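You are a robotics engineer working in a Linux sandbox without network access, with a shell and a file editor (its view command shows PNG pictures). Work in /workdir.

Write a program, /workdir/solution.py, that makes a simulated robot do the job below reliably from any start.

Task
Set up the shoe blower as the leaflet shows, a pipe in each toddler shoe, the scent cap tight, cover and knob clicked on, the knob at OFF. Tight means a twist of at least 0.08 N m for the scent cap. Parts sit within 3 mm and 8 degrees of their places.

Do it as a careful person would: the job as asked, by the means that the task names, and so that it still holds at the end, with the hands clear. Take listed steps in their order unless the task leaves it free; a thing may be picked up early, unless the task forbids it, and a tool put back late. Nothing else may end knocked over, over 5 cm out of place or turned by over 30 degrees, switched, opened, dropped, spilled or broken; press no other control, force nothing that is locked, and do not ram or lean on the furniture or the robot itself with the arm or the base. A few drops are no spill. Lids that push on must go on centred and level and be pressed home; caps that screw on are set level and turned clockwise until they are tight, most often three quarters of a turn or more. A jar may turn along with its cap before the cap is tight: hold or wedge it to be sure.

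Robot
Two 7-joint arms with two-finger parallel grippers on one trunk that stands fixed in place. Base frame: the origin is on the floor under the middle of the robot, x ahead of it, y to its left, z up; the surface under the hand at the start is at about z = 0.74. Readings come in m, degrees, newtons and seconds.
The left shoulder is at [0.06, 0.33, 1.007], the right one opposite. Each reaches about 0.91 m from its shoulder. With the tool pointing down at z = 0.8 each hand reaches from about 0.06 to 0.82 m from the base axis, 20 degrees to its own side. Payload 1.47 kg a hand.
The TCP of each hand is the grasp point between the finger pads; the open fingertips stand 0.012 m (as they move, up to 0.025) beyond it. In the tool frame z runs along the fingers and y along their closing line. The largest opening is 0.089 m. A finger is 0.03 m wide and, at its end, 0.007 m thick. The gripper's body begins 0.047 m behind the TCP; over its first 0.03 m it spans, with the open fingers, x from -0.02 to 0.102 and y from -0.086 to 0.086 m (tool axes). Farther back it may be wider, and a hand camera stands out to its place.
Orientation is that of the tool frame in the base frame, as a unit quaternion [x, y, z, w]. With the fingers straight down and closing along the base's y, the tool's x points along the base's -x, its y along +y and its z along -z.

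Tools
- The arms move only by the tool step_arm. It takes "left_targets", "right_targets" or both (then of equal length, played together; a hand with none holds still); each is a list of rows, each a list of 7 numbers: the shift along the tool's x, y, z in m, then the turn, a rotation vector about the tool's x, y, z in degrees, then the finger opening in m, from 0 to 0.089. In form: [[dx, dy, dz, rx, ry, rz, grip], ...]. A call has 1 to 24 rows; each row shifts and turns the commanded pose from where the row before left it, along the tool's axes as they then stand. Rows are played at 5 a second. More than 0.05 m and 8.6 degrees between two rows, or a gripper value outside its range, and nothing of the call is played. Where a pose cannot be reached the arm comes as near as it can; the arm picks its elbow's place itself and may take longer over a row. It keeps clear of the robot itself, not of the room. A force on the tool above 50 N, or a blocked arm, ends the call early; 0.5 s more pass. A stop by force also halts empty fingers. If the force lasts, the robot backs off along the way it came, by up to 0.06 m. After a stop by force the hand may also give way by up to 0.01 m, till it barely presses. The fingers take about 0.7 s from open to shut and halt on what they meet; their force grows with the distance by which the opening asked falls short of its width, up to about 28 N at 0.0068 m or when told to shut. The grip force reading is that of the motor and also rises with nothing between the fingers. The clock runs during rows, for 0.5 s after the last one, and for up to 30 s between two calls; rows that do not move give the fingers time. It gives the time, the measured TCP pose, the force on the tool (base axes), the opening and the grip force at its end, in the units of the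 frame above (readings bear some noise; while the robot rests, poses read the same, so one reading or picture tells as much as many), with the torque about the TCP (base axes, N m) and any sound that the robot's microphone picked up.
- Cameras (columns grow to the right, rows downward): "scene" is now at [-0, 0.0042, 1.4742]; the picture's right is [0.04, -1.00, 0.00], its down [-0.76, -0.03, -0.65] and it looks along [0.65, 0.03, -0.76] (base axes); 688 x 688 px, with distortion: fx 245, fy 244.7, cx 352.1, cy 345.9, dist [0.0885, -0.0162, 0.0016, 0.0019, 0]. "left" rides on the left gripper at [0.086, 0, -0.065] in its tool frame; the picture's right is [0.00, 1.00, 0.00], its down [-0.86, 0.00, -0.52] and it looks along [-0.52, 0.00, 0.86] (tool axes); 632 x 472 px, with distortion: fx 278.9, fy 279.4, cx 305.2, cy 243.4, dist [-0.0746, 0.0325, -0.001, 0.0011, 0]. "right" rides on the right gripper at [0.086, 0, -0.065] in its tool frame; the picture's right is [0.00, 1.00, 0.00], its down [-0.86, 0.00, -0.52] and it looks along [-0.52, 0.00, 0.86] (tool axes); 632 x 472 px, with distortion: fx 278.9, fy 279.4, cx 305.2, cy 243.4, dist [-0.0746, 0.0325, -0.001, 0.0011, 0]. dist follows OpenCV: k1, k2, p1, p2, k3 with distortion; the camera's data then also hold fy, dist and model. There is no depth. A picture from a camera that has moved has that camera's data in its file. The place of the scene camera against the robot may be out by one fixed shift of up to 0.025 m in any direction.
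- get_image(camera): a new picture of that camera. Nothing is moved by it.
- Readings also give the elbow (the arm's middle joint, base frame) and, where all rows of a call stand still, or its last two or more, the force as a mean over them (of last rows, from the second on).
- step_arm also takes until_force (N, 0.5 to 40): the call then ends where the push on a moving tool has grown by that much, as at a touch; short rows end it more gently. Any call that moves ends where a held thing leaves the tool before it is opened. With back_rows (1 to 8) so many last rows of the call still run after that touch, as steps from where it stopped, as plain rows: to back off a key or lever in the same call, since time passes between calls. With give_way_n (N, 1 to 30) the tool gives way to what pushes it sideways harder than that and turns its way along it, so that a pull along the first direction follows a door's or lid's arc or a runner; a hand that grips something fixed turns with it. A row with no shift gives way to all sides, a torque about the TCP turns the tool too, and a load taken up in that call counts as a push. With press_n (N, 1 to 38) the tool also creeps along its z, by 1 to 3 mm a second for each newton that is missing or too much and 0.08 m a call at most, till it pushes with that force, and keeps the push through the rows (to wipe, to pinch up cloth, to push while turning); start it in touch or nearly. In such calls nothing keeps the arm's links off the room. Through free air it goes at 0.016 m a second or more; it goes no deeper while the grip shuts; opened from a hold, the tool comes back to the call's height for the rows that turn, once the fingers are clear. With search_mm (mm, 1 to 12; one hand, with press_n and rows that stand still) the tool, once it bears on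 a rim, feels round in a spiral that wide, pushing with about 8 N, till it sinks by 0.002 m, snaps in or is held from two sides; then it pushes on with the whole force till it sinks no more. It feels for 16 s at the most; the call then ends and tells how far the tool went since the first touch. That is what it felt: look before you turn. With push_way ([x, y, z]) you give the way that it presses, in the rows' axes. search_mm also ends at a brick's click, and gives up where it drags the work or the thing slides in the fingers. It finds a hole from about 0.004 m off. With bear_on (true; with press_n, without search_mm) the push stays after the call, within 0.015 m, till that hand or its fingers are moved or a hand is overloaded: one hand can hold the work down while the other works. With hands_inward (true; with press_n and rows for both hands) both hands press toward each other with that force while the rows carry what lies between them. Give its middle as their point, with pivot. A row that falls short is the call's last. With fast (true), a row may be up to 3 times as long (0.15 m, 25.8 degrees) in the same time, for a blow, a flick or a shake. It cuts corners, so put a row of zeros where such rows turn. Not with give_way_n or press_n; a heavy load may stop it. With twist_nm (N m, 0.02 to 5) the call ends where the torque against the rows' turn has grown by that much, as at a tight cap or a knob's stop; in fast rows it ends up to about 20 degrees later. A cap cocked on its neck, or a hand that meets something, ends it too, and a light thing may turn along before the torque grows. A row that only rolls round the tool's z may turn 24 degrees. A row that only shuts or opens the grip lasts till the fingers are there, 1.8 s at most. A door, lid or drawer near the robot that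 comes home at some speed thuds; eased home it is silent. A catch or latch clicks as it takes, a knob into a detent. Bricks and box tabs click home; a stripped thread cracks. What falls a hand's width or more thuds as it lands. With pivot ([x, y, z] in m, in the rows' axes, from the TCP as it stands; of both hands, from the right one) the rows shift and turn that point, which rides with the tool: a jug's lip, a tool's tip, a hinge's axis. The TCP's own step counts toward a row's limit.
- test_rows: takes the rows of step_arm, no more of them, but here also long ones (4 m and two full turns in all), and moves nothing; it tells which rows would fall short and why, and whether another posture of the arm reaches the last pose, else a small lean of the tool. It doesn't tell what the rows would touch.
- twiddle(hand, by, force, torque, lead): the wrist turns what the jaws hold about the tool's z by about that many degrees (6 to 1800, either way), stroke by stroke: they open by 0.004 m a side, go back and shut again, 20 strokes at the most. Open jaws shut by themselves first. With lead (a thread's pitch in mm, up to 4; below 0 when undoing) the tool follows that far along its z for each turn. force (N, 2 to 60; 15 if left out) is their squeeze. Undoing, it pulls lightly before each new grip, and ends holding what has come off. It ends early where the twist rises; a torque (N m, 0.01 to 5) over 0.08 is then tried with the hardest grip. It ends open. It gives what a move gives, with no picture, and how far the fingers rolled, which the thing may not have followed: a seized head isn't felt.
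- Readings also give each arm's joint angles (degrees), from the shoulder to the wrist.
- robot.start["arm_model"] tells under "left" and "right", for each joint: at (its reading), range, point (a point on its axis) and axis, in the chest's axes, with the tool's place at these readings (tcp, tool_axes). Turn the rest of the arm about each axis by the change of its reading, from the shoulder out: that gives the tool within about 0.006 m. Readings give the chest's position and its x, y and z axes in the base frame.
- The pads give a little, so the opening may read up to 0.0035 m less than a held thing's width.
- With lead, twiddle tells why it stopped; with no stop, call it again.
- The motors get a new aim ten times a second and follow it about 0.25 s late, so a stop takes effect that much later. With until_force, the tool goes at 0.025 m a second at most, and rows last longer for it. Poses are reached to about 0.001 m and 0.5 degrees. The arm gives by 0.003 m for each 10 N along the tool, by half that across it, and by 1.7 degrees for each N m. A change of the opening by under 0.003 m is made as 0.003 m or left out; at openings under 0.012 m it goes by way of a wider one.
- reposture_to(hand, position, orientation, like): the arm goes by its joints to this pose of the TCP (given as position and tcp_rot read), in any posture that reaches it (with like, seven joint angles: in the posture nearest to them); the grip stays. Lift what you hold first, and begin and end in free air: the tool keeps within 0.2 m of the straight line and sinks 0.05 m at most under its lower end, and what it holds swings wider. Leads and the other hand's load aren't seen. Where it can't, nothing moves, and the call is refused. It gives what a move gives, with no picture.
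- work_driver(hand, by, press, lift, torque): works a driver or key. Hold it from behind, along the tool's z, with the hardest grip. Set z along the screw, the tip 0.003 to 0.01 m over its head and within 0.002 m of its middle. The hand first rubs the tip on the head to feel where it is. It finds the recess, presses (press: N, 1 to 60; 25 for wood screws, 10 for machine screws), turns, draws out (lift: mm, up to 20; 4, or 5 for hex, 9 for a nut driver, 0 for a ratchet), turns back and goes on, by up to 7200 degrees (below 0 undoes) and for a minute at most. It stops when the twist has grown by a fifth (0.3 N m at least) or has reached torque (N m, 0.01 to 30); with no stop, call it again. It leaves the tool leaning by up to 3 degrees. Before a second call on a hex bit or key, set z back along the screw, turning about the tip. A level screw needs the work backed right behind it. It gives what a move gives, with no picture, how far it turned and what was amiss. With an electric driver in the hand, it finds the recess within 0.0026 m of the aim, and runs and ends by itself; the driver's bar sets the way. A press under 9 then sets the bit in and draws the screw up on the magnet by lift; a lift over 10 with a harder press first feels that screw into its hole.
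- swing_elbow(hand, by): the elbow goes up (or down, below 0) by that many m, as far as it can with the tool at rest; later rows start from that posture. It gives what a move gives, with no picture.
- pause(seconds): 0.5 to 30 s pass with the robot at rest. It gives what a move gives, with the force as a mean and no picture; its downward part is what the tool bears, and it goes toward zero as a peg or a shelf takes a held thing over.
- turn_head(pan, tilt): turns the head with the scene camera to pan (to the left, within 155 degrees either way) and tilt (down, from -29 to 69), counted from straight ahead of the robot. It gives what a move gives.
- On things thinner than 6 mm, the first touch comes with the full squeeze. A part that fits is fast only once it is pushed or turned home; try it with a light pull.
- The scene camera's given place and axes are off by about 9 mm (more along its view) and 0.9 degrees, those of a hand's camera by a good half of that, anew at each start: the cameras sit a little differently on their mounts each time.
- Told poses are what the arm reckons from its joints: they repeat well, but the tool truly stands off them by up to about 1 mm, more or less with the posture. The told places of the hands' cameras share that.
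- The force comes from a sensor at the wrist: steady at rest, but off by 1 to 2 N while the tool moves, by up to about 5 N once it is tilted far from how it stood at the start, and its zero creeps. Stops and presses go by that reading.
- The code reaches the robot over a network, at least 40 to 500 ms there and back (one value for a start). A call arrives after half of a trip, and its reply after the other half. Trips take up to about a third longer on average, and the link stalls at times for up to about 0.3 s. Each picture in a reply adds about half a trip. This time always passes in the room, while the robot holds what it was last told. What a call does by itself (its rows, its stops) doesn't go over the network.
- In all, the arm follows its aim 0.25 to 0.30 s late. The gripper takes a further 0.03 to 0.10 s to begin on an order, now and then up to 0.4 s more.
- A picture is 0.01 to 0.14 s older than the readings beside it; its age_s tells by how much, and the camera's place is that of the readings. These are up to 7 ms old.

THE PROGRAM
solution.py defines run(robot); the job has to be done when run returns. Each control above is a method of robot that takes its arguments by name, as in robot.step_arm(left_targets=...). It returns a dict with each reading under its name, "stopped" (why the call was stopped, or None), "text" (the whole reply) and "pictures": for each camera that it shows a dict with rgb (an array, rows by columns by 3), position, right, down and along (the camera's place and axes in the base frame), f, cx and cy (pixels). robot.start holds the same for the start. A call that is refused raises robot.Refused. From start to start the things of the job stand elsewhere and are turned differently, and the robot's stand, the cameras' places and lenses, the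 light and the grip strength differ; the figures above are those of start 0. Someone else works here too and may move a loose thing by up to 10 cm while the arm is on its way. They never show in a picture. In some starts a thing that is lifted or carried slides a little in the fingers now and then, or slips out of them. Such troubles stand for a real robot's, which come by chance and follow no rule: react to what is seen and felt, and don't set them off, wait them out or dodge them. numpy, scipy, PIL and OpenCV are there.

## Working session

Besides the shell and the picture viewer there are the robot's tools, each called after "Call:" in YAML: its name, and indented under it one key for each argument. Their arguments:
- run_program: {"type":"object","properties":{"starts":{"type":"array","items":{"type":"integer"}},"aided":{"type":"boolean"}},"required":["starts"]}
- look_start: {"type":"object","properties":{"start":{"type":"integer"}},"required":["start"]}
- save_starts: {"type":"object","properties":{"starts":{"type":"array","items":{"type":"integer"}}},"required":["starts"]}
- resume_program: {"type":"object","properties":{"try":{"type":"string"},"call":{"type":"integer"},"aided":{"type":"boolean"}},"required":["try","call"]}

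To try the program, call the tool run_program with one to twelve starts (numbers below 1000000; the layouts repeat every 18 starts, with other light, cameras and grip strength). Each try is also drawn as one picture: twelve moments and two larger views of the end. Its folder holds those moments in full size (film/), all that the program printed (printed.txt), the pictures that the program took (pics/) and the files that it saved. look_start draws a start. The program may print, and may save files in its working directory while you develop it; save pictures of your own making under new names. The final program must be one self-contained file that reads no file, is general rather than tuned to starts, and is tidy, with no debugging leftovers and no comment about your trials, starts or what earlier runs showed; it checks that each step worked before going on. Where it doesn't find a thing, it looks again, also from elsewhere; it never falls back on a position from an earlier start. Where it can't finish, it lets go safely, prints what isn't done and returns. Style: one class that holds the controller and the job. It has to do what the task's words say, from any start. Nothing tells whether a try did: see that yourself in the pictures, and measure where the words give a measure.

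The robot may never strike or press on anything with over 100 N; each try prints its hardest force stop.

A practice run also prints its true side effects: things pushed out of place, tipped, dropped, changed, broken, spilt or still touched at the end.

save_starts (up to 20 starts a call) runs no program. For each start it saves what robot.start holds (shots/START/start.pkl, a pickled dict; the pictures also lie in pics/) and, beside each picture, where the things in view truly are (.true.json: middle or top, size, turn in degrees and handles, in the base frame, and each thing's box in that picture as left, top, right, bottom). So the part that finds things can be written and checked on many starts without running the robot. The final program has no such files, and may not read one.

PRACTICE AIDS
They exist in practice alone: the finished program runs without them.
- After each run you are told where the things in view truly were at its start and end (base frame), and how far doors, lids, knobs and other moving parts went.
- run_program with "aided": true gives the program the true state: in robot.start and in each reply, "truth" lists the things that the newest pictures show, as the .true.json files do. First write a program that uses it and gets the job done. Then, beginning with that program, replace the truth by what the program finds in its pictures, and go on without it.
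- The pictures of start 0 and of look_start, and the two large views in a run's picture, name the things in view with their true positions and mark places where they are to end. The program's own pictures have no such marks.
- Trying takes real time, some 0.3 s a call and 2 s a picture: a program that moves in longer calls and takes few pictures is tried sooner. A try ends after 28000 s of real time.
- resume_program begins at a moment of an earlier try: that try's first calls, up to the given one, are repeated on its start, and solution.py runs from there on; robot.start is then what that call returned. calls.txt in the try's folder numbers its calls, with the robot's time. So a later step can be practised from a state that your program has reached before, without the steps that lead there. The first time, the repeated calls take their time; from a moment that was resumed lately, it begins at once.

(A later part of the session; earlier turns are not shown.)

View /workdir/runs/027_start120/film.png

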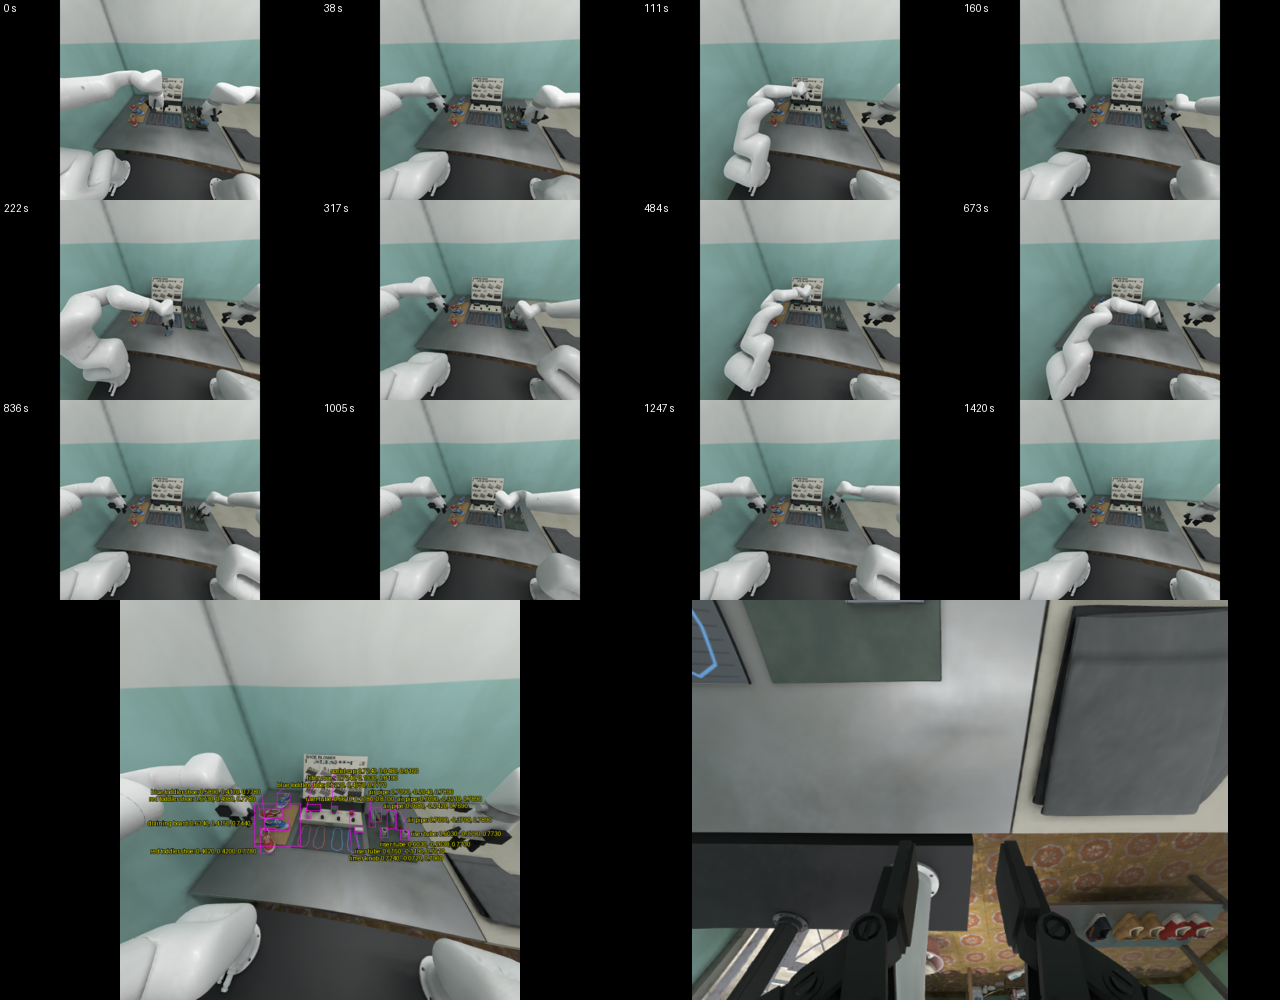

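```bash
cd /workdir && sed -n 1,420p dev/p6_job.py
```

```text
# ---------------------------------------------------------------- the job

CAMERA_AT, CAMERA_ALONG = np.array([0.086, 0.0, -0.0645]), np.array([-0.5165, 0.0, 0.8563])
CRUISE = TABLE + 0.105
PARKING = {hand: hand_at((0.38, 0.42 * SIDE[hand], 1.03), 180) for hand in HANDS}
# Camera places (x, y, height, heading, pitch) and the zones that they show, all counted from the blower.
SURVEY = {"left": ((-0.21, 0.02, 0.25, 0, 12), (-0.31, 0.22, 0.32, 35, 0),
                   (-0.06, 0.17, 0.29, 85, 0), (-0.10, 0.44, 0.32, -65, 0)),
          "right": ((-0.21, -0.16, 0.25, 55, 12), (-0.33, -0.34, 0.32, -20, 0),
                    (-0.12, -0.17, 0.28, -85, 0), (-0.06, -0.56, 0.29, 80, 0))}
ZONES, ZONE_SIZE = np.array([(-0.02, 0.39, 0.0), (-0.12, -0.38, 0.0)]), np.array([0.34, 0.22, 0.0])
STEADY = np.array([MM, MM, MM, 0.002, 0.002, 0.002])
RESTING = np.array([1.5 * MM, 1.5 * MM, 0.1 * MM, 0.001, 0.001, 0.04])
GUIDED = np.array([0.3 * MM, 0.3 * MM, 4 * MM, 0.003, 0.003, 0.01])


def make_place(pose, depth=0.0):
    """A place to put a part: how deep it goes in, how much of that takes a push, and the kind that belongs there."""
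    return Record(pose=pose, depth=depth, snug=0.0, kind=None, flaw=0.0)


def make_seat(kind, at, z, depth=0.0, snug=0.0, turn=0.0, settling=np.eye(4)):
    """A part's place on the blower, and how the part moves after it is put there."""
    local = shift(np.multiply((*at, z), MM)) @ spin(2, turn)
    return Record(pose=None, depth=depth * MM, snug=snug * MM, kind=kind, flaw=0.0, local=local, settling=settling,
                  part=None, fast=False, pushes=0, tries=0, done=False)


def seated_guesses(seat):
    """Where a part may stand that a seat guides: at any height from home to barely in."""
    poses = [blend(seat.pose @ seat.settling, shift(0, 0, 0.7 * seat.depth) @ seat.pose, share) for share in (0, 0.5, 1)]
    return [(pose, GUIDED, WIDE[2:]) for pose in poses if seat.depth and seat.kind is not PIPE]


def is_toppled(thing):
    return thing.kind in SHOES and tilt_of(thing.pose) > 50


def leaflet_order():
    droop = shift(-8 * MM, 0, 1.7 * MM) @ spin(1, -9)
    return [make_seat(CARTRIDGE, NECK, 66.3, 25, 19),
            make_seat(FILTER, SLOT, 67.4, 27, 19),
            make_seat(KNOB, SHAFT, 55.4, 10.5, 2),
            make_seat(CAP, NECK, 82, 3.7, settling=shift(0, 0, -6 * MM)),
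            make_seat(COVER, SLOT, 79.5, 7, 3),
            *[make_seat(RISER, (0, y), 70, 19.7) for y in SPIGOTS],
            *[make_seat(RED_SHOE if y > 0 else BLUE_SHOE, (SHOE_X, y), 6, turn=180)
              for y in sorted(SPIGOTS, key=abs, reverse=True)],
            *[make_seat(PIPE, (0, y), 120, 16.5, settling=droop) for y in SPIGOTS]]


class ShoeBlowerJob:
    """Moves the arms, keeps track of the things and sets the blower up. A step that goes wrong raises RuntimeError."""

    def __init__(self, robot):
        self.robot, self.state = robot, robot.start
        self.grip = dict.fromkeys(HANDS, OPEN)
        self.errors = {camera: np.zeros(10) for camera in ("scene", *HANDS)}
        self.white = dict.fromkeys(self.errors, (200, 197, 180))
        self.seats, self.things, self.views = leaflet_order(), [], []
        self.blower, self.load, self.last_seen = None, None, {}
        self.busy, self.snapped = set(HANDS), False

    # ------------------------------------------------------------ moving

    def tool(self, hand):
        return pose_of(self.state[hand + "_position"], Rotation.from_quat(self.state[hand + "_tcp_rot"]).as_matrix())

    def force(self, hand):
        return np.array(self.state[hand + "_wrist_force"])

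    def others(self, *but):
        return [thing for thing in self.things if not any(thing is other for other in but)]

    def scene(self, *but):
        return scene_of(self.others(*but, self.load and self.load.thing))

    def step(self, hand, changes, **options):
        """Plays changes of the tool's pose, and tells why they were stopped, if they were."""
        turns = Rotation.from_matrix(changes[:, :3, :3]).as_rotvec(degrees=True)
        rows = np.c_[changes[:, :3, 3], turns, np.full(len(changes), self.grip[hand])].tolist()
        for first in range(0, len(rows), 24):
            try:
                self.state = self.robot.step_arm(**{hand + "_targets": rows[first:first + 24]}, **options)
            except self.robot.Refused as refusal:
                raise RuntimeError(f"a move was refused ({refusal})") from refusal
            for sound in re.findall("snap|click|pop", str(self.state.get("heard"))):
                self.snapped = sound != "pop"
            self.check_load()
            if self.state["stopped"]:
                break
        return self.state["stopped"]

    def stay(self, hand, rows, **options):
        return self.step(hand, shift(np.zeros((rows, 3))), **options)

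    def set_grip(self, hand, opening):
        if self.grip[hand] != opening:
            self.grip[hand] = opening
            self.stay(hand, 1)

    def check_load(self):
        if self.load and self.state[self.load.hand + "_gripper_width"] < 0.5 * self.load.grasp.width:
            thing = self.load.thing
            thing.pose = self.tool(self.load.hand)
            self.release()
            self.lose(thing, "it slipped out of the fingers")

    def glide(self, hand, goal, stride=0.035, **until):
        """Moves in a straight line, or only until the tool feels a given force or twist; tells whether it did."""
        start = self.tool(hand)
        distance, angle = gap(start, goal)
        poses = np.array([blend(start, goal, share)
                          for share in np.linspace(0, 1, int(max(distance / stride, angle / 7)) + 2)])
        stopped = self.step(hand, inverse(poses[:-1]) @ poses[1:], **until)
        if stopped and not until:
            raise RuntimeError(stopped)
        return bool(stopped)

    def settle(self, hand, goal):
        """Moves in a straight line and makes up for what the arm falls short by, unless something is in the way."""
        idle = self.force(hand)
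        for slack in (0.4, 0.4, 0.6, 0.9):
            distance, angle = gap(self.tool(hand), goal)
            if distance < slack * MM and angle < slack:
                return
            self.glide(hand, goal)
            if np.linalg.norm(self.force(hand) - idle) > 6:
                self.ease(hand, idle)
                return
        if gap(self.tool(hand), goal)[0] > 4 * MM:
            raise RuntimeError("the arm doesn't get there")

    def press(self, hand, newtons, rows=6, **options):
        down = (-UP @ self.tool(hand)[:3, :3]).tolist()
        return self.stay(hand, rows, press_n=newtons, push_way=down, **(options or {"give_way_n": 1}))

    def ease(self, hand, idle):
        """Takes back a push until the force reads as it did in free air."""
        for _ in range(4):
            push = self.force(hand) - idle
            if np.linalg.norm(push) < 3:
                return
            if push[2] > 8:
                self.press(hand, push[2] / 3)
            else:
                self.step(hand, shift([np.clip(push, -8, 8) @ self.tool(hand)[:3, :3] * 0.2 * MM]))

    def load_points(self):
        return apply(self.load.hold, self.load.thing.kind.mesh.skin[::12]) if self.load else np.zeros((0, 3))

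    def aloft(self, hand, pose):
        """The pose raised until the fingers and their load pass over loose things, as far as the arm reaches."""
        lowest = apply(pose, np.r_[self.load_points(), [[0, 0, 0.025]]])[:, 2].min()
        poses = shift(np.outer(np.linspace(max(CRUISE - lowest, 0), 0, 6), UP)) @ pose
        return poses[np.argmax(np.isfinite(postures(hand, poses)[1].min(1)))]

    def travel(self, hand, goal):
        """Brings a hand to a pose from above, with the other hand out of its way."""
        for other in self.busy - {hand}:
            self.park(other)
        self.busy.add(hand)
        top = self.aloft(hand, goal)
        self.swing(hand, top)
        return top

    def park(self, hand):
        self.swing(hand, PARKING[hand])
        self.busy.discard(hand)

    def swing(self, hand, goal):
        """Rises, then goes to a pose, if need be by way of the open space in front of the shoulder."""
        rise = self.aloft(hand, self.tool(hand))
        if gap(rise, self.tool(hand))[0] > 5 * MM:
            self.glide(hand, rise)
        if not self.sweep(hand, goal):
            halfway = pose_of((0.45, 0.25 * SIDE[hand], TABLE + 0.28), self.tool(hand)[:3, :3])
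            if not (np.isfinite(postures(hand, goal)[1].min()) and self.sweep(hand, halfway) and self.sweep(hand, goal)):
                raise RuntimeError("no free way was found")

    def sweep(self, hand, goal):
        """Goes by the joints along a path that is free; tells whether there was one."""
        scene, (joints, strain) = self.scene(), postures(hand, goal, 2.0)
        strain = strain + np.abs(joints - self.state[hand + "_joint angles"]).sum(1) / 300
        strain[np.isfinite(strain)] += 10 * (arm_clearance(forward(hand, joints[np.isfinite(strain)])[1], scene) < 0.012)
        opening = np.clip(self.state[hand + "_gripper_width"], 0, OPEN)
        paths = (joint_path(hand, np.array(self.state[hand + "_joint angles"]), joints[index], *detour)
                 for index, detour in product(np.argsort(strain)[:12:4], DETOURS) if np.isfinite(strain[index]))
        free = (path for path in paths if is_free(hand, path, opening, self.load_points(), scene))
        return any(self.follow(hand, path[1:], goal) for path in islice(free, 5))

    def follow(self, hand, path, goal):
        """Goes through postures, the last of which reaches the goal; tells whether the robot accepted them."""
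        for joints, pose in zip(path, [*forward(hand, path)[0][:-1], goal]):
            try:
                self.state = self.robot.reposture_to(hand=hand, position=pose[:3, 3].tolist(), like=joints.tolist(),
                                                     orientation=Rotation.from_matrix(pose[:3, :3]).as_quat().tolist())
            except self.robot.Refused:
                return False
            self.check_load()
            if self.state["stopped"]:
                raise RuntimeError(self.state["stopped"])
        return True

    # ------------------------------------------------------------ looking

    def view_of(self, camera, picture):
        hand, view = camera if camera in HANDS else HANDS[0], make_view(picture)
        view.tool, view.opening = self.tool(hand), self.state[hand + "_gripper_width"]
        return settle_view(view, self.errors[camera], self.white[camera])

    def snap(self, camera):
        self.state = self.robot.pause(seconds=0.5)
        self.check_load()
        return self.view_of(camera, self.robot.get_image(camera=camera)["pictures"][camera])

    def snap_from(self, hand, pose):
        if gap(self.travel(hand, pose), pose)[0] > MM:
            self.glide(hand, pose)
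        return self.snap(hand)

    def look(self, point, earlier, distance):
        """A picture of a point from a side that the earlier ones don't show, or None if the hands can't get one."""
        heading, pitch = np.array(list(product(range(0, 360, 20), (-12, 0, 14)))).T
        tools = hand_at(point, heading, pitch) @ shift(-CAMERA_AT - distance * CAMERA_ALONG)
        scene, ways = self.scene(), -tools[:, :3, :3] @ CAMERA_ALONG
        sight = scene.tree.query(point + ways[:, None] * np.arange(0.04, distance, 0.008)[:, None],
                                 distance_upper_bound=0.04)[0]
        cost = 2 * np.exp(-np.square(sight / 0.012)).sum(1) + (pitch < 0)
        for view in earlier:
            cost += 8 * np.exp(-np.sum((ways - unit(view.pose[:3, 3] - point)) ** 2, 1) / 0.6) * shows(view, point)
        cost = cost + [efforts(tools, self.grip[hand], scene, TABLE + 0.07, [hand])[0] + 2 * (hand not in self.busy)
                       + gap(tools, self.tool(hand))[1] / 120 + 30 * np.maximum(-SIDE[hand] * tools[:, 1, 3] - 0.05, 0)
                       for hand in HANDS]
        for side, index in zip(*np.unravel_index(np.argsort(cost, None)[:4], cost.shape)):
            if np.isfinite(cost[side, index]):
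                with suppress(RuntimeError):
                    return self.snap_from(HANDS[side], tools[index])
        return None

    def screens(self, but):
        return screens_of(self.others(but))

    def blower_near(self, point, views):
        """The blower's pose as some pictures show it around a point."""
        mesh, pose = around(BLOWER.mesh, apply(inverse(self.blower.pose), point[None]), 0.1), self.blower.pose
        return best_fit(mesh, views, self.screens(self.blower), [(pose, STEADY, FINE), (pose, SLID, WIDE)])[1]

    def anchor(self, view, point):
        """Makes up for a posture's own small error by the blower's edges around a point, and returns the change."""
        change = self.blower.pose @ inverse(self.blower_near(point, [view]))
        view.pose, view.tool, view.hand = change @ view.pose, change @ view.tool, apply(change, view.hand)
        return change

    def move_blower(self, pose):
        pose = shift(*pose[:2, 3], TABLE) @ spin(2, yaw_of(pose))
        for seat in self.seats:
            seat.pose = pose @ seat.local
            if seat.done:
                seat.part.pose = pose @ inverse(self.blower.pose) @ seat.part.pose
        self.blower.pose = pose

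    def blower_views(self):
        """Ever more pictures that may show the blower."""
        for camera, picture in self.robot.start["pictures"].items():
            if camera in HANDS:
                yield self.view_of(camera, picture)
        for hand in HANDS:
            self.park(hand)
        yield self.snap("scene")
        for hand, heading in product(HANDS, (0, 35, -35)):
            with suppress(RuntimeError):
                yield self.snap_from(hand, hand_at((0.42, 0.18 * SIDE[hand], 1.08), heading))

    def find_blower(self):
        for view in self.blower_views():
            match, pose = spot_blower(view)
            if match > 0.45:
                self.blower = Record(kind=BLOWER, pose=pose)
                self.things.append(self.blower)
                return
        raise RuntimeError("the blower wasn't found")

    def survey(self):
        """Looks at the blower and at both sides of it, which also calibrates the hands' cameras."""
        poses = []
        for hand, places in SURVEY.items():
            views, errors, pose = [], self.errors[hand], None
            for *position, heading, pitch in places:
                with suppress(RuntimeError):
                    tool = self.blower.pose @ hand_at(position, heading, pitch) @ shift(-CAMERA_AT)
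                    views.append(self.snap_from(hand, tool))
                    if pose is None:
                        match, pose = spot_blower(views[0])
                        pose = pose if match > 0.35 else self.blower.pose
                    errors, pose = calibrate(views, errors, pose, (12, 8, 5.5, 4, 2.5, 1.5))
                    self.white[hand] = deck_colour(views, pose)
                    views = [settle_view(view, errors, self.white[hand]) for view in views]
            if len(views) < 2:
                raise RuntimeError(f"the {hand} hand can't get a look at the blower")
            self.errors[hand], pose = calibrate(views, errors, pose, (2.5, 1.5, 1, 1))
            self.views += [settle_view(view, self.errors[hand], self.white[hand]) for view in views]
            poses.append(pose)
        self.move_blower(blend(*poses, 0.5))
        for kind in PARTS:
            self.find(kind, apply(self.blower.pose, ZONES), ZONE_SIZE, 0.07)
        self.things += spot_tray(self.views, self.things)
        for kind in PARTS:
            alike = self.all_of(kind) or [thing for thing in self.things if thing.kind not in SHOES] or [self.blower]
            self.search(kind, np.median([thing.pose[:3, 3] for thing in alike], 0))

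    def all_of(self, kind):
        return [thing for thing in self.things if thing.kind is kind]

    def find(self, kind, spots, size, height):
        """Adds the missing things of a kind that the fresh pictures show around these spots."""
        missing, found = kind.count - len(self.all_of(kind)), []
        for spot in spots:
            views = [view for view in self.views if shows(view, spot)][-6:]
            if len(views) > 1 and missing:
                found += seek(kind, views, spot - size, spot + size + height * UP, self.things, missing)
        for thing in sorted(filter(self.can_rest, found), key=lambda thing: -thing.score)[:missing]:
            self.things.append(thing)
            thing.pose = self.rested(kind, thing.pose)

    def find_seated(self, kind):
        """Adds the missing things of a kind that the fresh pictures show in empty seats."""
        for seat in self.seats:
            views = [view for view in self.views if shows(view, seat.pose[:3, 3])][-4:]
            empty = seat.kind is kind and all(gap(thing.pose, seat.pose)[0] > 0.03 for thing in self.all_of(kind))
            if empty and seat.tries and len(views) > 1 and len(self.all_of(kind)) < kind.count:
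                score, pose = best_fit(kind.mesh, views, self.screens(None), seated_guesses(seat))
                if score > 1.1 * kind.least:
                    pose = turned_to_marks(kind, pose, views) if kind is KNOB else pose
                    self.things.append(Record(kind=kind, score=score, pose=pose))

    def can_rest(self, thing):
        """Whether something bears a thing up, other than the leaflet, whose drawings look like the parts."""
        points = apply(thing.pose, thing.kind.mesh.skin)
        x, y, _ = apply(inverse(self.blower.pose), points).mean(0)
        borne = points[:, 2].min() < TABLE + 0.016 or self.scene().tree.query(points)[0].min() < 6 * MM
        return borne and (x < 0.11 or abs(y) > 0.225)

    def rested(self, kind, pose):
        on_mat = np.all(np.abs((inverse(self.blower.pose) @ pose)[:2, 3] + (0.12, 0)) < (0.1, 0.215))
        return pose if kind is PIPE else rested(kind, pose, [TABLE + MAT] if on_mat else SUPPORTS)

    def search(self, kind, near):
        """Looks until all things of a kind are known: first around a point, then all over the table, and all that twice."""
        near = np.r_[near[:2], TABLE]
        spots = apply(self.blower.pose, lattice((-0.32, -0.1, 0.12), np.arange(-0.5, 0.5, 0.23), [0]))
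        spots = sorted(spots, key=lambda spot: np.linalg.norm(spot - near))
        for spot, looks in 2 * ((near, 6), *((spot, 3) for spot in spots)):
            for _ in range(looks):
                if len(self.all_of(kind)) == kind.count:
                    return
                view = self.look(spot + 0.02 * UP, self.views, 0.29)
                self.views = self.views[-9:] + [view] * (view is not None)
                if sum(shows(view, spot) for view in self.views) > 2:
                    self.find_seated(kind)
                    self.find(kind, [spot], np.array([0.2, 0.2, 0]), 0.12)
        if len(self.all_of(kind)) < kind.count:
            raise RuntimeError(f"a {kind.name} wasn't found")

    def lose(self, thing, trouble):
        """Forgets a thing, so that it will be sought anew."""
        self.things, self.views, self.last_seen[thing.kind.name] = self.others(thing), [], thing.pose[:3, 3]
        self.unseat(thing)
        raise RuntimeError(trouble)

    def unseat(self, thing, but=None):
        for seat in self.seats:
            if seat.part is thing and seat is not but:
                seat.part, seat.done = None, False

    def relocate(self, thing, views, guesses):
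        """Fits a thing anew; one that the pictures don't bear out is lost."""
        score, thing.pose = best_fit(thing.kind.mesh, views, self.screens(thing), guesses)
        if score < 0.75 * thing.kind.least:
            self.lose(thing, "it isn't where it was")
        if thing.kind is KNOB:
            thing.pose = turned_to_marks(KNOB, thing.pose, views)

    def examine(self, part, place, views):
        """Sees from two sides how a part has come to rest at a place."""
        point = apply(part.pose, part.kind.mesh.skin).mean(0)
        while len(views) < 2:
            views.append(self.look(point, views, 0.2))
            if views[-1] is None:
                raise RuntimeError("it can't be seen")
        if place.kind or place.depth:
            seen = self.blower_near(point, views)
            if np.linalg.norm((apply(seen @ inverse(self.blower.pose), point[None])[0] - point)[:2]) > 2.5 * MM:
                self.move_blower(seen)
            for view in views:
                self.anchor(view, point)
        guesses = [(part.pose, LOOSE, FINE), (part.pose, LOOSE, WIDE)]
        if part.kind is not PIPE and place.depth:
            guesses = [(shift(0, 0, part.pose[2, 3] - place.pose[2, 3]) @ place.pose, GUIDED, WIDE[2:]),
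                       *seated_guesses(place), *guesses]
        elif part.kind is not PIPE:
            guesses = [*[(self.rested(part.kind, part.pose), SLID, blurs) for blurs in (WIDE[2:], WIDE)], *guesses]
        self.relocate(part, views, guesses)
        if not place.depth:
            part.pose = self.rested(part.kind, part.pose)

    # ------------------------------------------------------------ carrying

    def stations(self, thing):
        """Poses in which a part can be set down for a new grasp; a toppled shoe is set so that it tips back on its sole."""
        scene, front = self.scene(thing), apply(self.blower.pose, np.array([[-0.3, 0.0, 0.0]]))[0] * (1, 0, 1)
        spots = front + lattice((0, -0.04, -0.08), np.arange(-0.2, 0.21, 0.04), [0])
        room = np.minimum(scene.tree.query(spots)[0], np.linalg.norm(thing.kind.hull, axis=1).max() / 2 + 0.05)
        spot = shift(spots[np.argmax(room - 0.1 * np.linalg.norm(spots - front, axis=1))])
        stations = [make_place(spot @ stance) for stance in (TIPPED if is_toppled(thing) else thing.kind.stances)]
        if thing.kind is PIPE and all(seat.done for seat in self.seats if seat.kind is not PIPE):
            stations += [make_place(seat.pose @ spin(2, turn), seat.depth)
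                         for seat in self.seats if seat.kind is PIPE and not seat.done for turn in (0, 45, -45, 90, -90)]
```

```bash
cd /workdir && sed -n 420,830p dev/p6_job.py
```

```text
                         for seat in self.seats if seat.kind is PIPE and not seat.done for turn in (0, 45, -45, 90, -90)]
        skin = thing.kind.mesh.skin[::4]
        skin = skin[skin[:, 0] < -0.03] if thing.kind is PIPE else skin
        return [station for station in stations
                if scene.tree.query(apply(station.pose, skin), distance_upper_bound=0.01)[0].min() > 3 * MM]

    def route(self, seat, part, *ignored):
        """The first carry of a part toward a seat; the cover may also be laid on leaning away from the leaflet."""
        lean = shift(0, 0, -0.0145) @ spin(1, -3.5) @ shift(0, 0, 0.0145)
        goals = [seat] + [Record(**{**vars(seat), "pose": seat.pose @ lean, "flaw": 1.0})] * (seat.kind is COVER)
        goals, stations = (self.stations(part), []) if is_toppled(part) else (goals, self.stations(part))
        return first_carry(part, goals, stations, self.scene(part, *ignored))

    def spare(self, kind):
        return [thing for thing in self.all_of(kind) if not any(seat.done and seat.part is thing for seat in self.seats)]

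    def plan(self, seat):
        parts = [seat.part] if seat.part else self.spare(seat.kind)
        carry = min((self.route(seat, part) for part in parts), key=lambda carry: carry.cost)
        seat.part = carry.thing
        return carry if np.isfinite(carry.cost) else self.clearing(seat)

    def clearing(self, seat):
        """A carry that takes a neighbour out of the way of a seat's part."""
        part = seat.part
        loose = [thing for kind in PARTS
                 for thing in (self.all_of(kind) if kind is PIPE else self.spare(kind)) if thing is not part]
        near = sorted(loose, key=lambda thing: thing.kind.tree.query((inverse(thing.pose) @ part.pose)[:3, 3])[0])[:5]
        for group in [[thing] for thing in near] + [near[:count] for count in range(2, 6)]:
            if np.isfinite(self.route(seat, part, *group).cost):
                for thing in reversed(group):
                    carry = first_carry(thing, self.stations(thing), [], self.scene(thing))
                    if np.isfinite(carry.cost):
                        return carry
        self.lose(part, "no grasp brings it to its place")

    def reach_for(self, carry):
        """Brings the open fingers round a part, fitting it anew on the way."""
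        hand, thing, grasp = carry.hand, carry.thing, carry.grasp
        thing.pose, views = carry.start, []
        self.travel(hand, thing.pose @ grasp.pose @ shift(0, 0, -STAND_OFF))
        self.set_grip(hand, grasp.opening)
        for back in (STAND_OFF, 0.035):
            self.settle(hand, thing.pose @ grasp.pose @ shift(0, 0, -back))
            views.append(self.snap(hand))
            self.relocate(thing, views, [(carry.start, RESTING, FINE), (carry.start, SLID, WIDE)])
            distance, angle = gap(thing.pose, carry.start)
            if distance > 5 * MM or angle > 10:
                self.lose(thing, "it has moved")
        self.views, aim, idle = [], thing.pose @ grasp.pose, self.force(hand)
        self.settle(hand, aim @ shift(0, 0, -0.035))
        if self.glide(hand, aim, 4 * MM, until_force=4):
            self.ease(hand, idle)
            if gap(self.tool(hand), aim)[0] > 4 * MM:
                self.withdraw(hand)
                self.lose(thing, "the fingers met something")
        carry.edges = imprint(self.snap(hand), thing.kind.mesh, thing.pose, self.screens(thing))

    def take(self, carry):
        """Shuts the fingers on a part."""
        hand, thing, grasp = carry.hand, carry.thing, carry.grasp
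        self.set_grip(hand, 0.0)
        self.stay(hand, 1)
        if abs(self.state[hand + "_gripper_width"] - grasp.width + MM) > 3.5 * MM + 0.1 * grasp.width:
            self.set_grip(hand, grasp.opening)
            self.withdraw(hand)
            self.lose(thing, "the fingers didn't close on it as they should")
        hold = inverse(self.tool(hand)) @ thing.pose
        self.load = Record(hand=hand, thing=thing, grasp=grasp,
                           edges=squeezed(carry.edges, hold[1, :3], thing.kind.give), hold=hold, start=thing.pose)

    def lift(self):
        """Lifts the held part; one that stands in a seat is set straight first."""
        load = self.load
        for seat in self.seats:
            if seat.kind is PIPE is load.thing.kind and gap(seat.pose, load.start)[0] < 0.012:
                self.glide(load.hand, seat.pose @ spin(2, yaw_of(inverse(seat.pose) @ load.start)) @ inverse(load.hold))
        self.glide(load.hand, shift(0, 0, 0.025) @ self.tool(load.hand), 6 * MM)
        self.glide(load.hand, shift(0, 0, 0.035) @ self.tool(load.hand))

    def take_aim(self, place, end):
        """Sees how the part lies in the fingers, and returns the tool's pose that brings it to an end pose."""
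        load = self.load
        view = self.snap(load.hand)
        load.thing.pose = held_fit(load.edges, view, view.tool @ load.hold)
        load.hold = inverse(view.tool) @ load.thing.pose
        change = self.anchor(view, place.pose[:3, 3]) if place.kind or place.depth else np.eye(4)
        return inverse(change) @ end @ inverse(load.hold)

    def easiest_end(self, places):
        """The place, and the part's pose there, that suits the present hold best."""
        load = self.load
        ends = np.array([place.pose for place in places])[:, None] @ load.thing.kind.twins
        effort = efforts(np.concatenate(ends) @ inverse(load.hold), load.grasp.opening, self.scene(), hands=[load.hand])[0]
        if not np.isfinite(effort.min()):
            raise RuntimeError("it can't be put down as it is held")
        place, twin = np.unravel_index(effort.argmin(), ends.shape[:2])
        return places[place], ends[place, twin]

    def hover(self, place, end):
        """Brings the held part just above a place, and returns the tool's pose that puts it there."""
        load = self.load
        for _ in range(3):
            planned = end @ inverse(load.hold)
            self.travel(load.hand, shift(0, 0, HOVER) @ planned)
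            aim = planned
            for height in (HOVER, place.depth + 5 * MM):
                self.settle(load.hand, shift(0, 0, height) @ aim)
                aim = self.take_aim(place, end)
                distance, angle = gap(end @ inverse(load.hold), planned)
                if distance > 4 * MM or angle > 5:
                    break
            else:
                self.settle(load.hand, shift(0, 0, place.depth + 3 * MM) @ aim)
                return aim
            place, end = self.easiest_end([place])
        raise RuntimeError("it keeps sliding in the fingers")

    def slide(self, place, end):
        """Corrects a held part that is nearly at its place without lifting it."""
        aim, tool = self.take_aim(place, end), self.tool(self.load.hand)
        level = pose_of(np.r_[aim[:2, 3], tool[2, 3]], aim[:3, :3])
        self.glide(self.load.hand, level, 2 * MM, **({"twist_nm": 0.4} if gap(level, tool)[1] > 3 else {}))
        return aim

    def put(self, place, aim):
        """Sets the held part down or into a seat; the fingers stay shut."""
        hand = self.load.hand
        idle = self.force(hand)
        self.glide(hand, shift(0, 0, -5 * MM) @ aim, 2 * MM, until_force=2.5)
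        entered = not place.depth or self.enter(hand, aim, (place.depth + place.snug) / 2)
        if entered and place.depth:
            entered = self.push(hand, place, aim[2, 3], 10 if not place.snug else 22 if place.kind is KNOB else 29)
        self.ease(hand, idle)
        self.load.thing.pose = self.tool(hand) @ self.load.hold
        if not entered:
            raise RuntimeError("it doesn't go in")

    def enter(self, hand, aim, rim):
        """Feels a part into its seat with a light push; tells whether it has come below the rim, and where it should be."""
        self.press(hand, 3)
        for spiral in (2, 5):
            if self.tool(hand)[2, 3] > aim[2, 3] + rim:
                self.press(hand, 8, search_mm=spiral)
                self.press(hand, 4)
        offset = (self.tool(hand) - aim)[:3, 3]
        return -4 * MM < offset[2] < rim + MM and np.linalg.norm(offset[:2]) < 7 * MM

    def push(self, hand, place, level, most):
        """Pushes down ever harder until the part snaps in, or until the tool has come to a level and sinks no more.

        Tells whether a held part has stayed on its seat's axis.
        """
        first, clicks = self.tool(hand), place.kind in (KNOB, COVER) and not self.snapped
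        for newtons in np.minimum((7, 12, 18, 24, 29, 33, 38, 38, 38, 38), most).tolist():
            before = self.tool(hand)[2, 3]
            self.press(hand, newtons, 14 if newtons == 38 else 6)
            if self.load and np.linalg.norm((self.tool(hand) - first)[:2, 3]) > 3.5 * MM:
                return False
            height = self.tool(hand)[2, 3]
            arrived = height < level + 0.5 * MM and newtons >= most / 2 and not clicks
            spent = newtons == most and (self.load or not clicks)
            if clicks and self.snapped or height < level - 2.5 * MM or before - height < 0.3 * MM and (arrived or spent):
                break
        return True

    def release(self):
        load, self.load = self.load, None
        if load:
            self.set_grip(load.hand, load.grasp.opening)

    def withdraw(self, hand):
        self.glide(hand, self.tool(hand) @ shift(0, 0, -STAND_OFF), 0.02)

    def let_go(self):
        """Sets a held part down on the table, as well as its hold allows."""
        if self.load:
            hand, thing = self.load.hand, self.load.thing
            with suppress(RuntimeError):
                self.glide(hand, shift(0, 0, 0.03) @ self.tool(hand), 0.01)
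                place, end = self.easiest_end([station for station in self.stations(thing) if not station.depth]
                                              or [make_place(self.load.start)])
                self.put(place, self.hover(place, end))
                self.release()
                self.withdraw(hand)
                self.examine(thing, place, [self.snap(hand)])
        if self.load:
            with suppress(RuntimeError):
                spot = self.stations(thing)[0].pose[:3, 3] if self.stations(thing) else self.load.start[:3, 3]
                self.travel(hand, pose_of(spot + 0.12 * UP, self.tool(hand)[:3, :3]))
            with suppress(RuntimeError):
                self.glide(hand, pose_of(np.r_[self.tool(hand)[:2, 3], TABLE], self.tool(hand)[:3, :3]),
                           4 * MM, until_force=3)
                thing.pose = self.tool(hand) @ self.load.hold
                self.release()
                self.withdraw(hand)

    # ------------------------------------------------------------ finishing a part

    def cap_stroke(self, cap):
        """The longest clockwise stroke on the cap: a carry whose start is the stroke's, with its angle."""
        effort, strokes = grasp_efforts(CAP, cap.pose, self.scene(cap)), []
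        for side, twin, index in np.argwhere(effort < 5):
            ahead = effort[side, (twin - np.arange(9)) % len(CAP.twins), index]
            steps = int(np.argmax(np.r_[ahead >= 5, True])) - 1
            strokes += [Record(cost=ahead[:steps + 1].mean() + CAP.grasps[index].flaw - steps, thing=cap, hand=HANDS[side],
                               grasp=CAP.grasps[index], start=cap.pose @ CAP.twins[twin], angle=15 * steps)] * (steps > 0)
        if not strokes:
            raise RuntimeError("no hand can turn it")
        return min(strokes, key=lambda stroke: stroke.cost)

    def turn(self, hand, seat, angle, **options):
        """Turns the tool clockwise about a seat's axis, and tells why it was stopped, if it was."""
        tool, count = self.tool(hand), int(np.ceil(abs(angle) / 5))
        row = twist(np.r_[0, 0, 0, -UP @ tool[:3, :3] * np.radians(angle) / count])
        return self.step(hand, np.tile(row, (count, 1, 1)),
                         pivot=apply(inverse(tool), seat.pose[None, :3, 3])[0].tolist(), **options)

    def twist_cap(self, seat, stroke):
        """Takes the cap, turns it under a light push and lets go; returns how far it went and whether it resisted."""
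        hand, idle = stroke.hand, self.force(stroke.hand)
        self.take(stroke)
        first = self.tool(hand)
        try:
            self.press(hand, 4)
            stopped = self.turn(hand, seat, stroke.angle, press_n=4, push_way=(-UP @ first[:3, :3]).tolist(), twist_nm=0.3)
            self.ease(hand, idle)
            seat.part.pose = pose_of(np.r_[seat.pose[:2, 3], (self.tool(hand) @ self.load.hold)[2, 3]],
                                     seat.part.pose[:3, :3])
        finally:
            self.release()
        return gap(first, self.tool(hand))[1], "torque" in (stopped or "")

    def screw(self, seat):
        """Turns the cap stroke by stroke until it resists at the start of a fresh stroke too."""
        stroke, stops = self.cap_stroke(seat.part), 0
        self.reach_for(stroke)
        for _ in range(int(900 / stroke.angle) + 3):
            turned, tight = self.twist_cap(seat, stroke)
            stops = stops + 1 if tight and turned < 20 else int(tight)
            if stops > 1:
                break
            self.turn(stroke.hand, seat, -turned)
            self.settle(stroke.hand, seat.part.pose @ stroke.grasp.pose)
        self.withdraw(stroke.hand)
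        seat.fast = stops > 1
        self.examine(seat.part, seat, [self.snap(stroke.hand)])

    def push_home(self, seat):
        """Presses a part that stands too high in its middle, with the lower edge of the shut finger tips."""
        part = seat.part
        top = np.r_[seat.pose[:2, 3], apply(part.pose, part.kind.hull)[:, 2].max() + 2 * MM]
        heading, pitch = np.array(list(product(range(0, 360, 15), (-30, -20, -10, 10, 20, 30)))).T
        tools = hand_at(top, heading, pitch) @ shift(np.outer(np.sign(pitch), (-0.014, 0, 0)) - reach_of(0.0) * UP)
        effort = efforts(tools, 0.0, self.scene(part)) + (pitch / 18) ** 2
        if not np.isfinite(effort.min()):
            raise RuntimeError("no hand can press it")
        side, index = np.unravel_index(effort.argmin(), effort.shape)
        hand = HANDS[side]
        self.travel(hand, shift(0, 0, HOVER) @ tools[index])
        self.set_grip(hand, 0.0)
        self.settle(hand, shift(0, 0, 8 * MM) @ tools[index])
        idle = self.force(hand)
        self.glide(hand, shift(0, 0, -0.01) @ tools[index], 2 * MM, until_force=2.5)
        self.push(hand, seat, -np.inf, 38 if seat.snug else 10)
        if seat.pushes and seat.snug and not self.snapped:
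            self.press(hand, 30)
        if seat.pushes and seat.snug and not self.snapped:
            self.step(hand, shift(np.tile(-UP @ self.tool(hand)[:3, :3] * 2 * MM, (6, 1))))
        seat.pushes += 1
        self.ease(hand, idle)
        self.glide(hand, shift(0, 0, HOVER) @ self.tool(hand))
        self.set_grip(hand, OPEN / 2)
        self.examine(part, seat, [self.snap(hand)])

    def misfit(self, seat, part):
        """How far a part stands off a seat sideways, upward and in angle."""
        rests = seat.pose @ seat.settling @ seat.kind.twins
        offset, angle = part.pose[:3, 3] - rests[0, :3, 3], gap(rests, part.pose)[1].min()
        return np.linalg.norm(offset[:2]), offset[2], lean_of(part.pose) if len(rests) > 8 and angle < 90 else angle

    def is_in(self, seat, part):
        sideways, height, angle = self.misfit(seat, part)
        return seat.depth and sideways < 5 * MM and angle < 6 and height < max(seat.depth, 8 * MM)

    def stands_proud(self, seat):
        if seat.kind in (KNOB, CAP, COVER) and not seat.fast and seat.pushes < 3:
            return True
        return self.misfit(seat, seat.part)[1] > (2.5 if seat.pushes or seat.kind in (CAP, PIPE) else 1.3) * MM

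    def takes_push(self, seat):
        """Whether a push may still bring a part home; one that stays cocked has to be put on anew."""
        straight = self.misfit(seat, seat.part)[0] < 2 * MM and lean_of(seat.part.pose) < 3
        return self.stands_proud(seat) and seat.pushes < (3 if straight else 1)

    def is_home(self, seat):
        """Whether a seat's part is in place; the first tries at one that nothing guides have to leave a margin."""
        sideways, _, angle = self.misfit(seat, seat.part)
        margin = 0.65 if seat.kind in (*SHOES, PIPE) and not seat.done and seat.tries < 5 else 0.95
        play = (6 if seat.kind is PIPE else 3) * MM
        return sideways < margin * play and angle < margin * 8 and not self.stands_proud(seat)

    # ------------------------------------------------------------ the order of work

    def carry(self, seat):
        """Carries a part one stage toward a seat, or a thing out of its way, and checks where it has come to."""
        carry = self.plan(seat)
        self.unseat(carry.thing, seat)
        offset, angle = (carry.end - carry.start)[:3, 3], gap(carry.start, carry.end)[1]
        near = (carry.place.kind and np.all(np.abs(offset) < (0.012, 0.012, 4 * MM))
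                and (seat.fast or angle < 14 and not seat.snug))
        try:
            self.reach_for(carry)
            self.take(carry)
            if near:
                self.put(carry.place, self.slide(carry.place, carry.end))
            else:
                seat.fast, seat.pushes, self.snapped = False, 0, False
                self.lift()
                self.put(carry.place, self.hover(carry.place, carry.end))
        except RuntimeError:
            carry.grasp.flaw += 1.5
            raise
        self.release()
        self.withdraw(carry.hand)
        self.examine(carry.thing, seat if carry.place.kind else carry.place, [self.snap(carry.hand)])

    def regain(self, seat):
        """Seeks whatever has been lost; a part of the seat's kind is then the one that it gets."""
        for kind in PARTS:
            if len(self.all_of(kind)) < kind.count:
                self.search(kind, self.last_seen[kind.name])
                seat.part = self.things[-1] if kind is seat.kind else seat.part

    def advance(self, seat):
        """Does the next thing that a seat needs, and checks what came of it."""
        seated = [part for part in self.spare(seat.kind) if self.is_in(seat, part)]
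        seat.part, self.snapped = seated[0] if seated else seat.part, seat.fast
        if seated and seat.kind is CAP:
            self.screw(seat)
        elif seated and self.takes_push(seat):
            self.push_home(seat)
        elif seat.part and self.is_home(seat):
            self.examine(seat.part, seat, [])
        else:
            self.carry(seat)
        seat.fast = seat.fast if seat.kind is CAP else self.snapped
        seat.done = self.is_home(seat)

    def inspect(self, seats):
        """Makes sure that the parts which sit loosely in these seats are still there."""
        views = []
        for seat in seats:
            if seat.done and seat.kind in (RISER, *SHOES, PIPE):
                with suppress(RuntimeError):
                    point = apply(seat.part.pose, seat.kind.hull).mean(0)
                    close = [view for view in views
                             if shows(view, point) and np.linalg.norm(view.pose[:3, 3] - point) < 0.25]
                    self.examine(seat.part, seat, close)
                    views += [view for view in close if not any(view is other for other in views)]
                    seat.done = self.is_home(seat)

    def fill_seats(self):
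        """Works at the first open seat until none is left."""
        while not all(seat.done for seat in self.seats):
            seat = next(seat for seat in self.seats if not seat.done)
            seat.tries += 1
            if seat.tries > 20:
                raise RuntimeError(f"the {seat.kind.name} didn't get to its place")
            self.regain(seat)
            try:
                self.advance(seat)
            except (RuntimeError, ValueError) as trouble:
                print(f"{seat.kind.name}: {trouble}")
                self.let_go()
                self.inspect([other for other in self.seats if seat.kind is PIPE and other.local[1, 3] == seat.local[1, 3]])

    def assemble(self):
        """Fills the seats, then looks the work over and mends what has shifted."""
        self.fill_seats()
        for _ in range(3):
            self.inspect([seat for seat in self.seats if seat.kind is not RISER])
            if all(seat.done for seat in self.seats):
                return
            self.fill_seats()

    def run(self):
        try:
            self.find_blower()
            self.survey()
            self.assemble()
        except (RuntimeError, ValueError, self.robot.Refused) as trouble:
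            print(f"Stopped: {trouble}")
        finally:
            self.let_go()
            for hand in list(self.busy):
                with suppress(RuntimeError):
                    self.park(hand)
        missing = [seat.kind.name for seat in self.seats if not seat.done]
        print("Not done: " + ", ".join(missing) if missing else "The shoe blower is set up.")


def run(robot):
    ShoeBlowerJob(robot).run()
```

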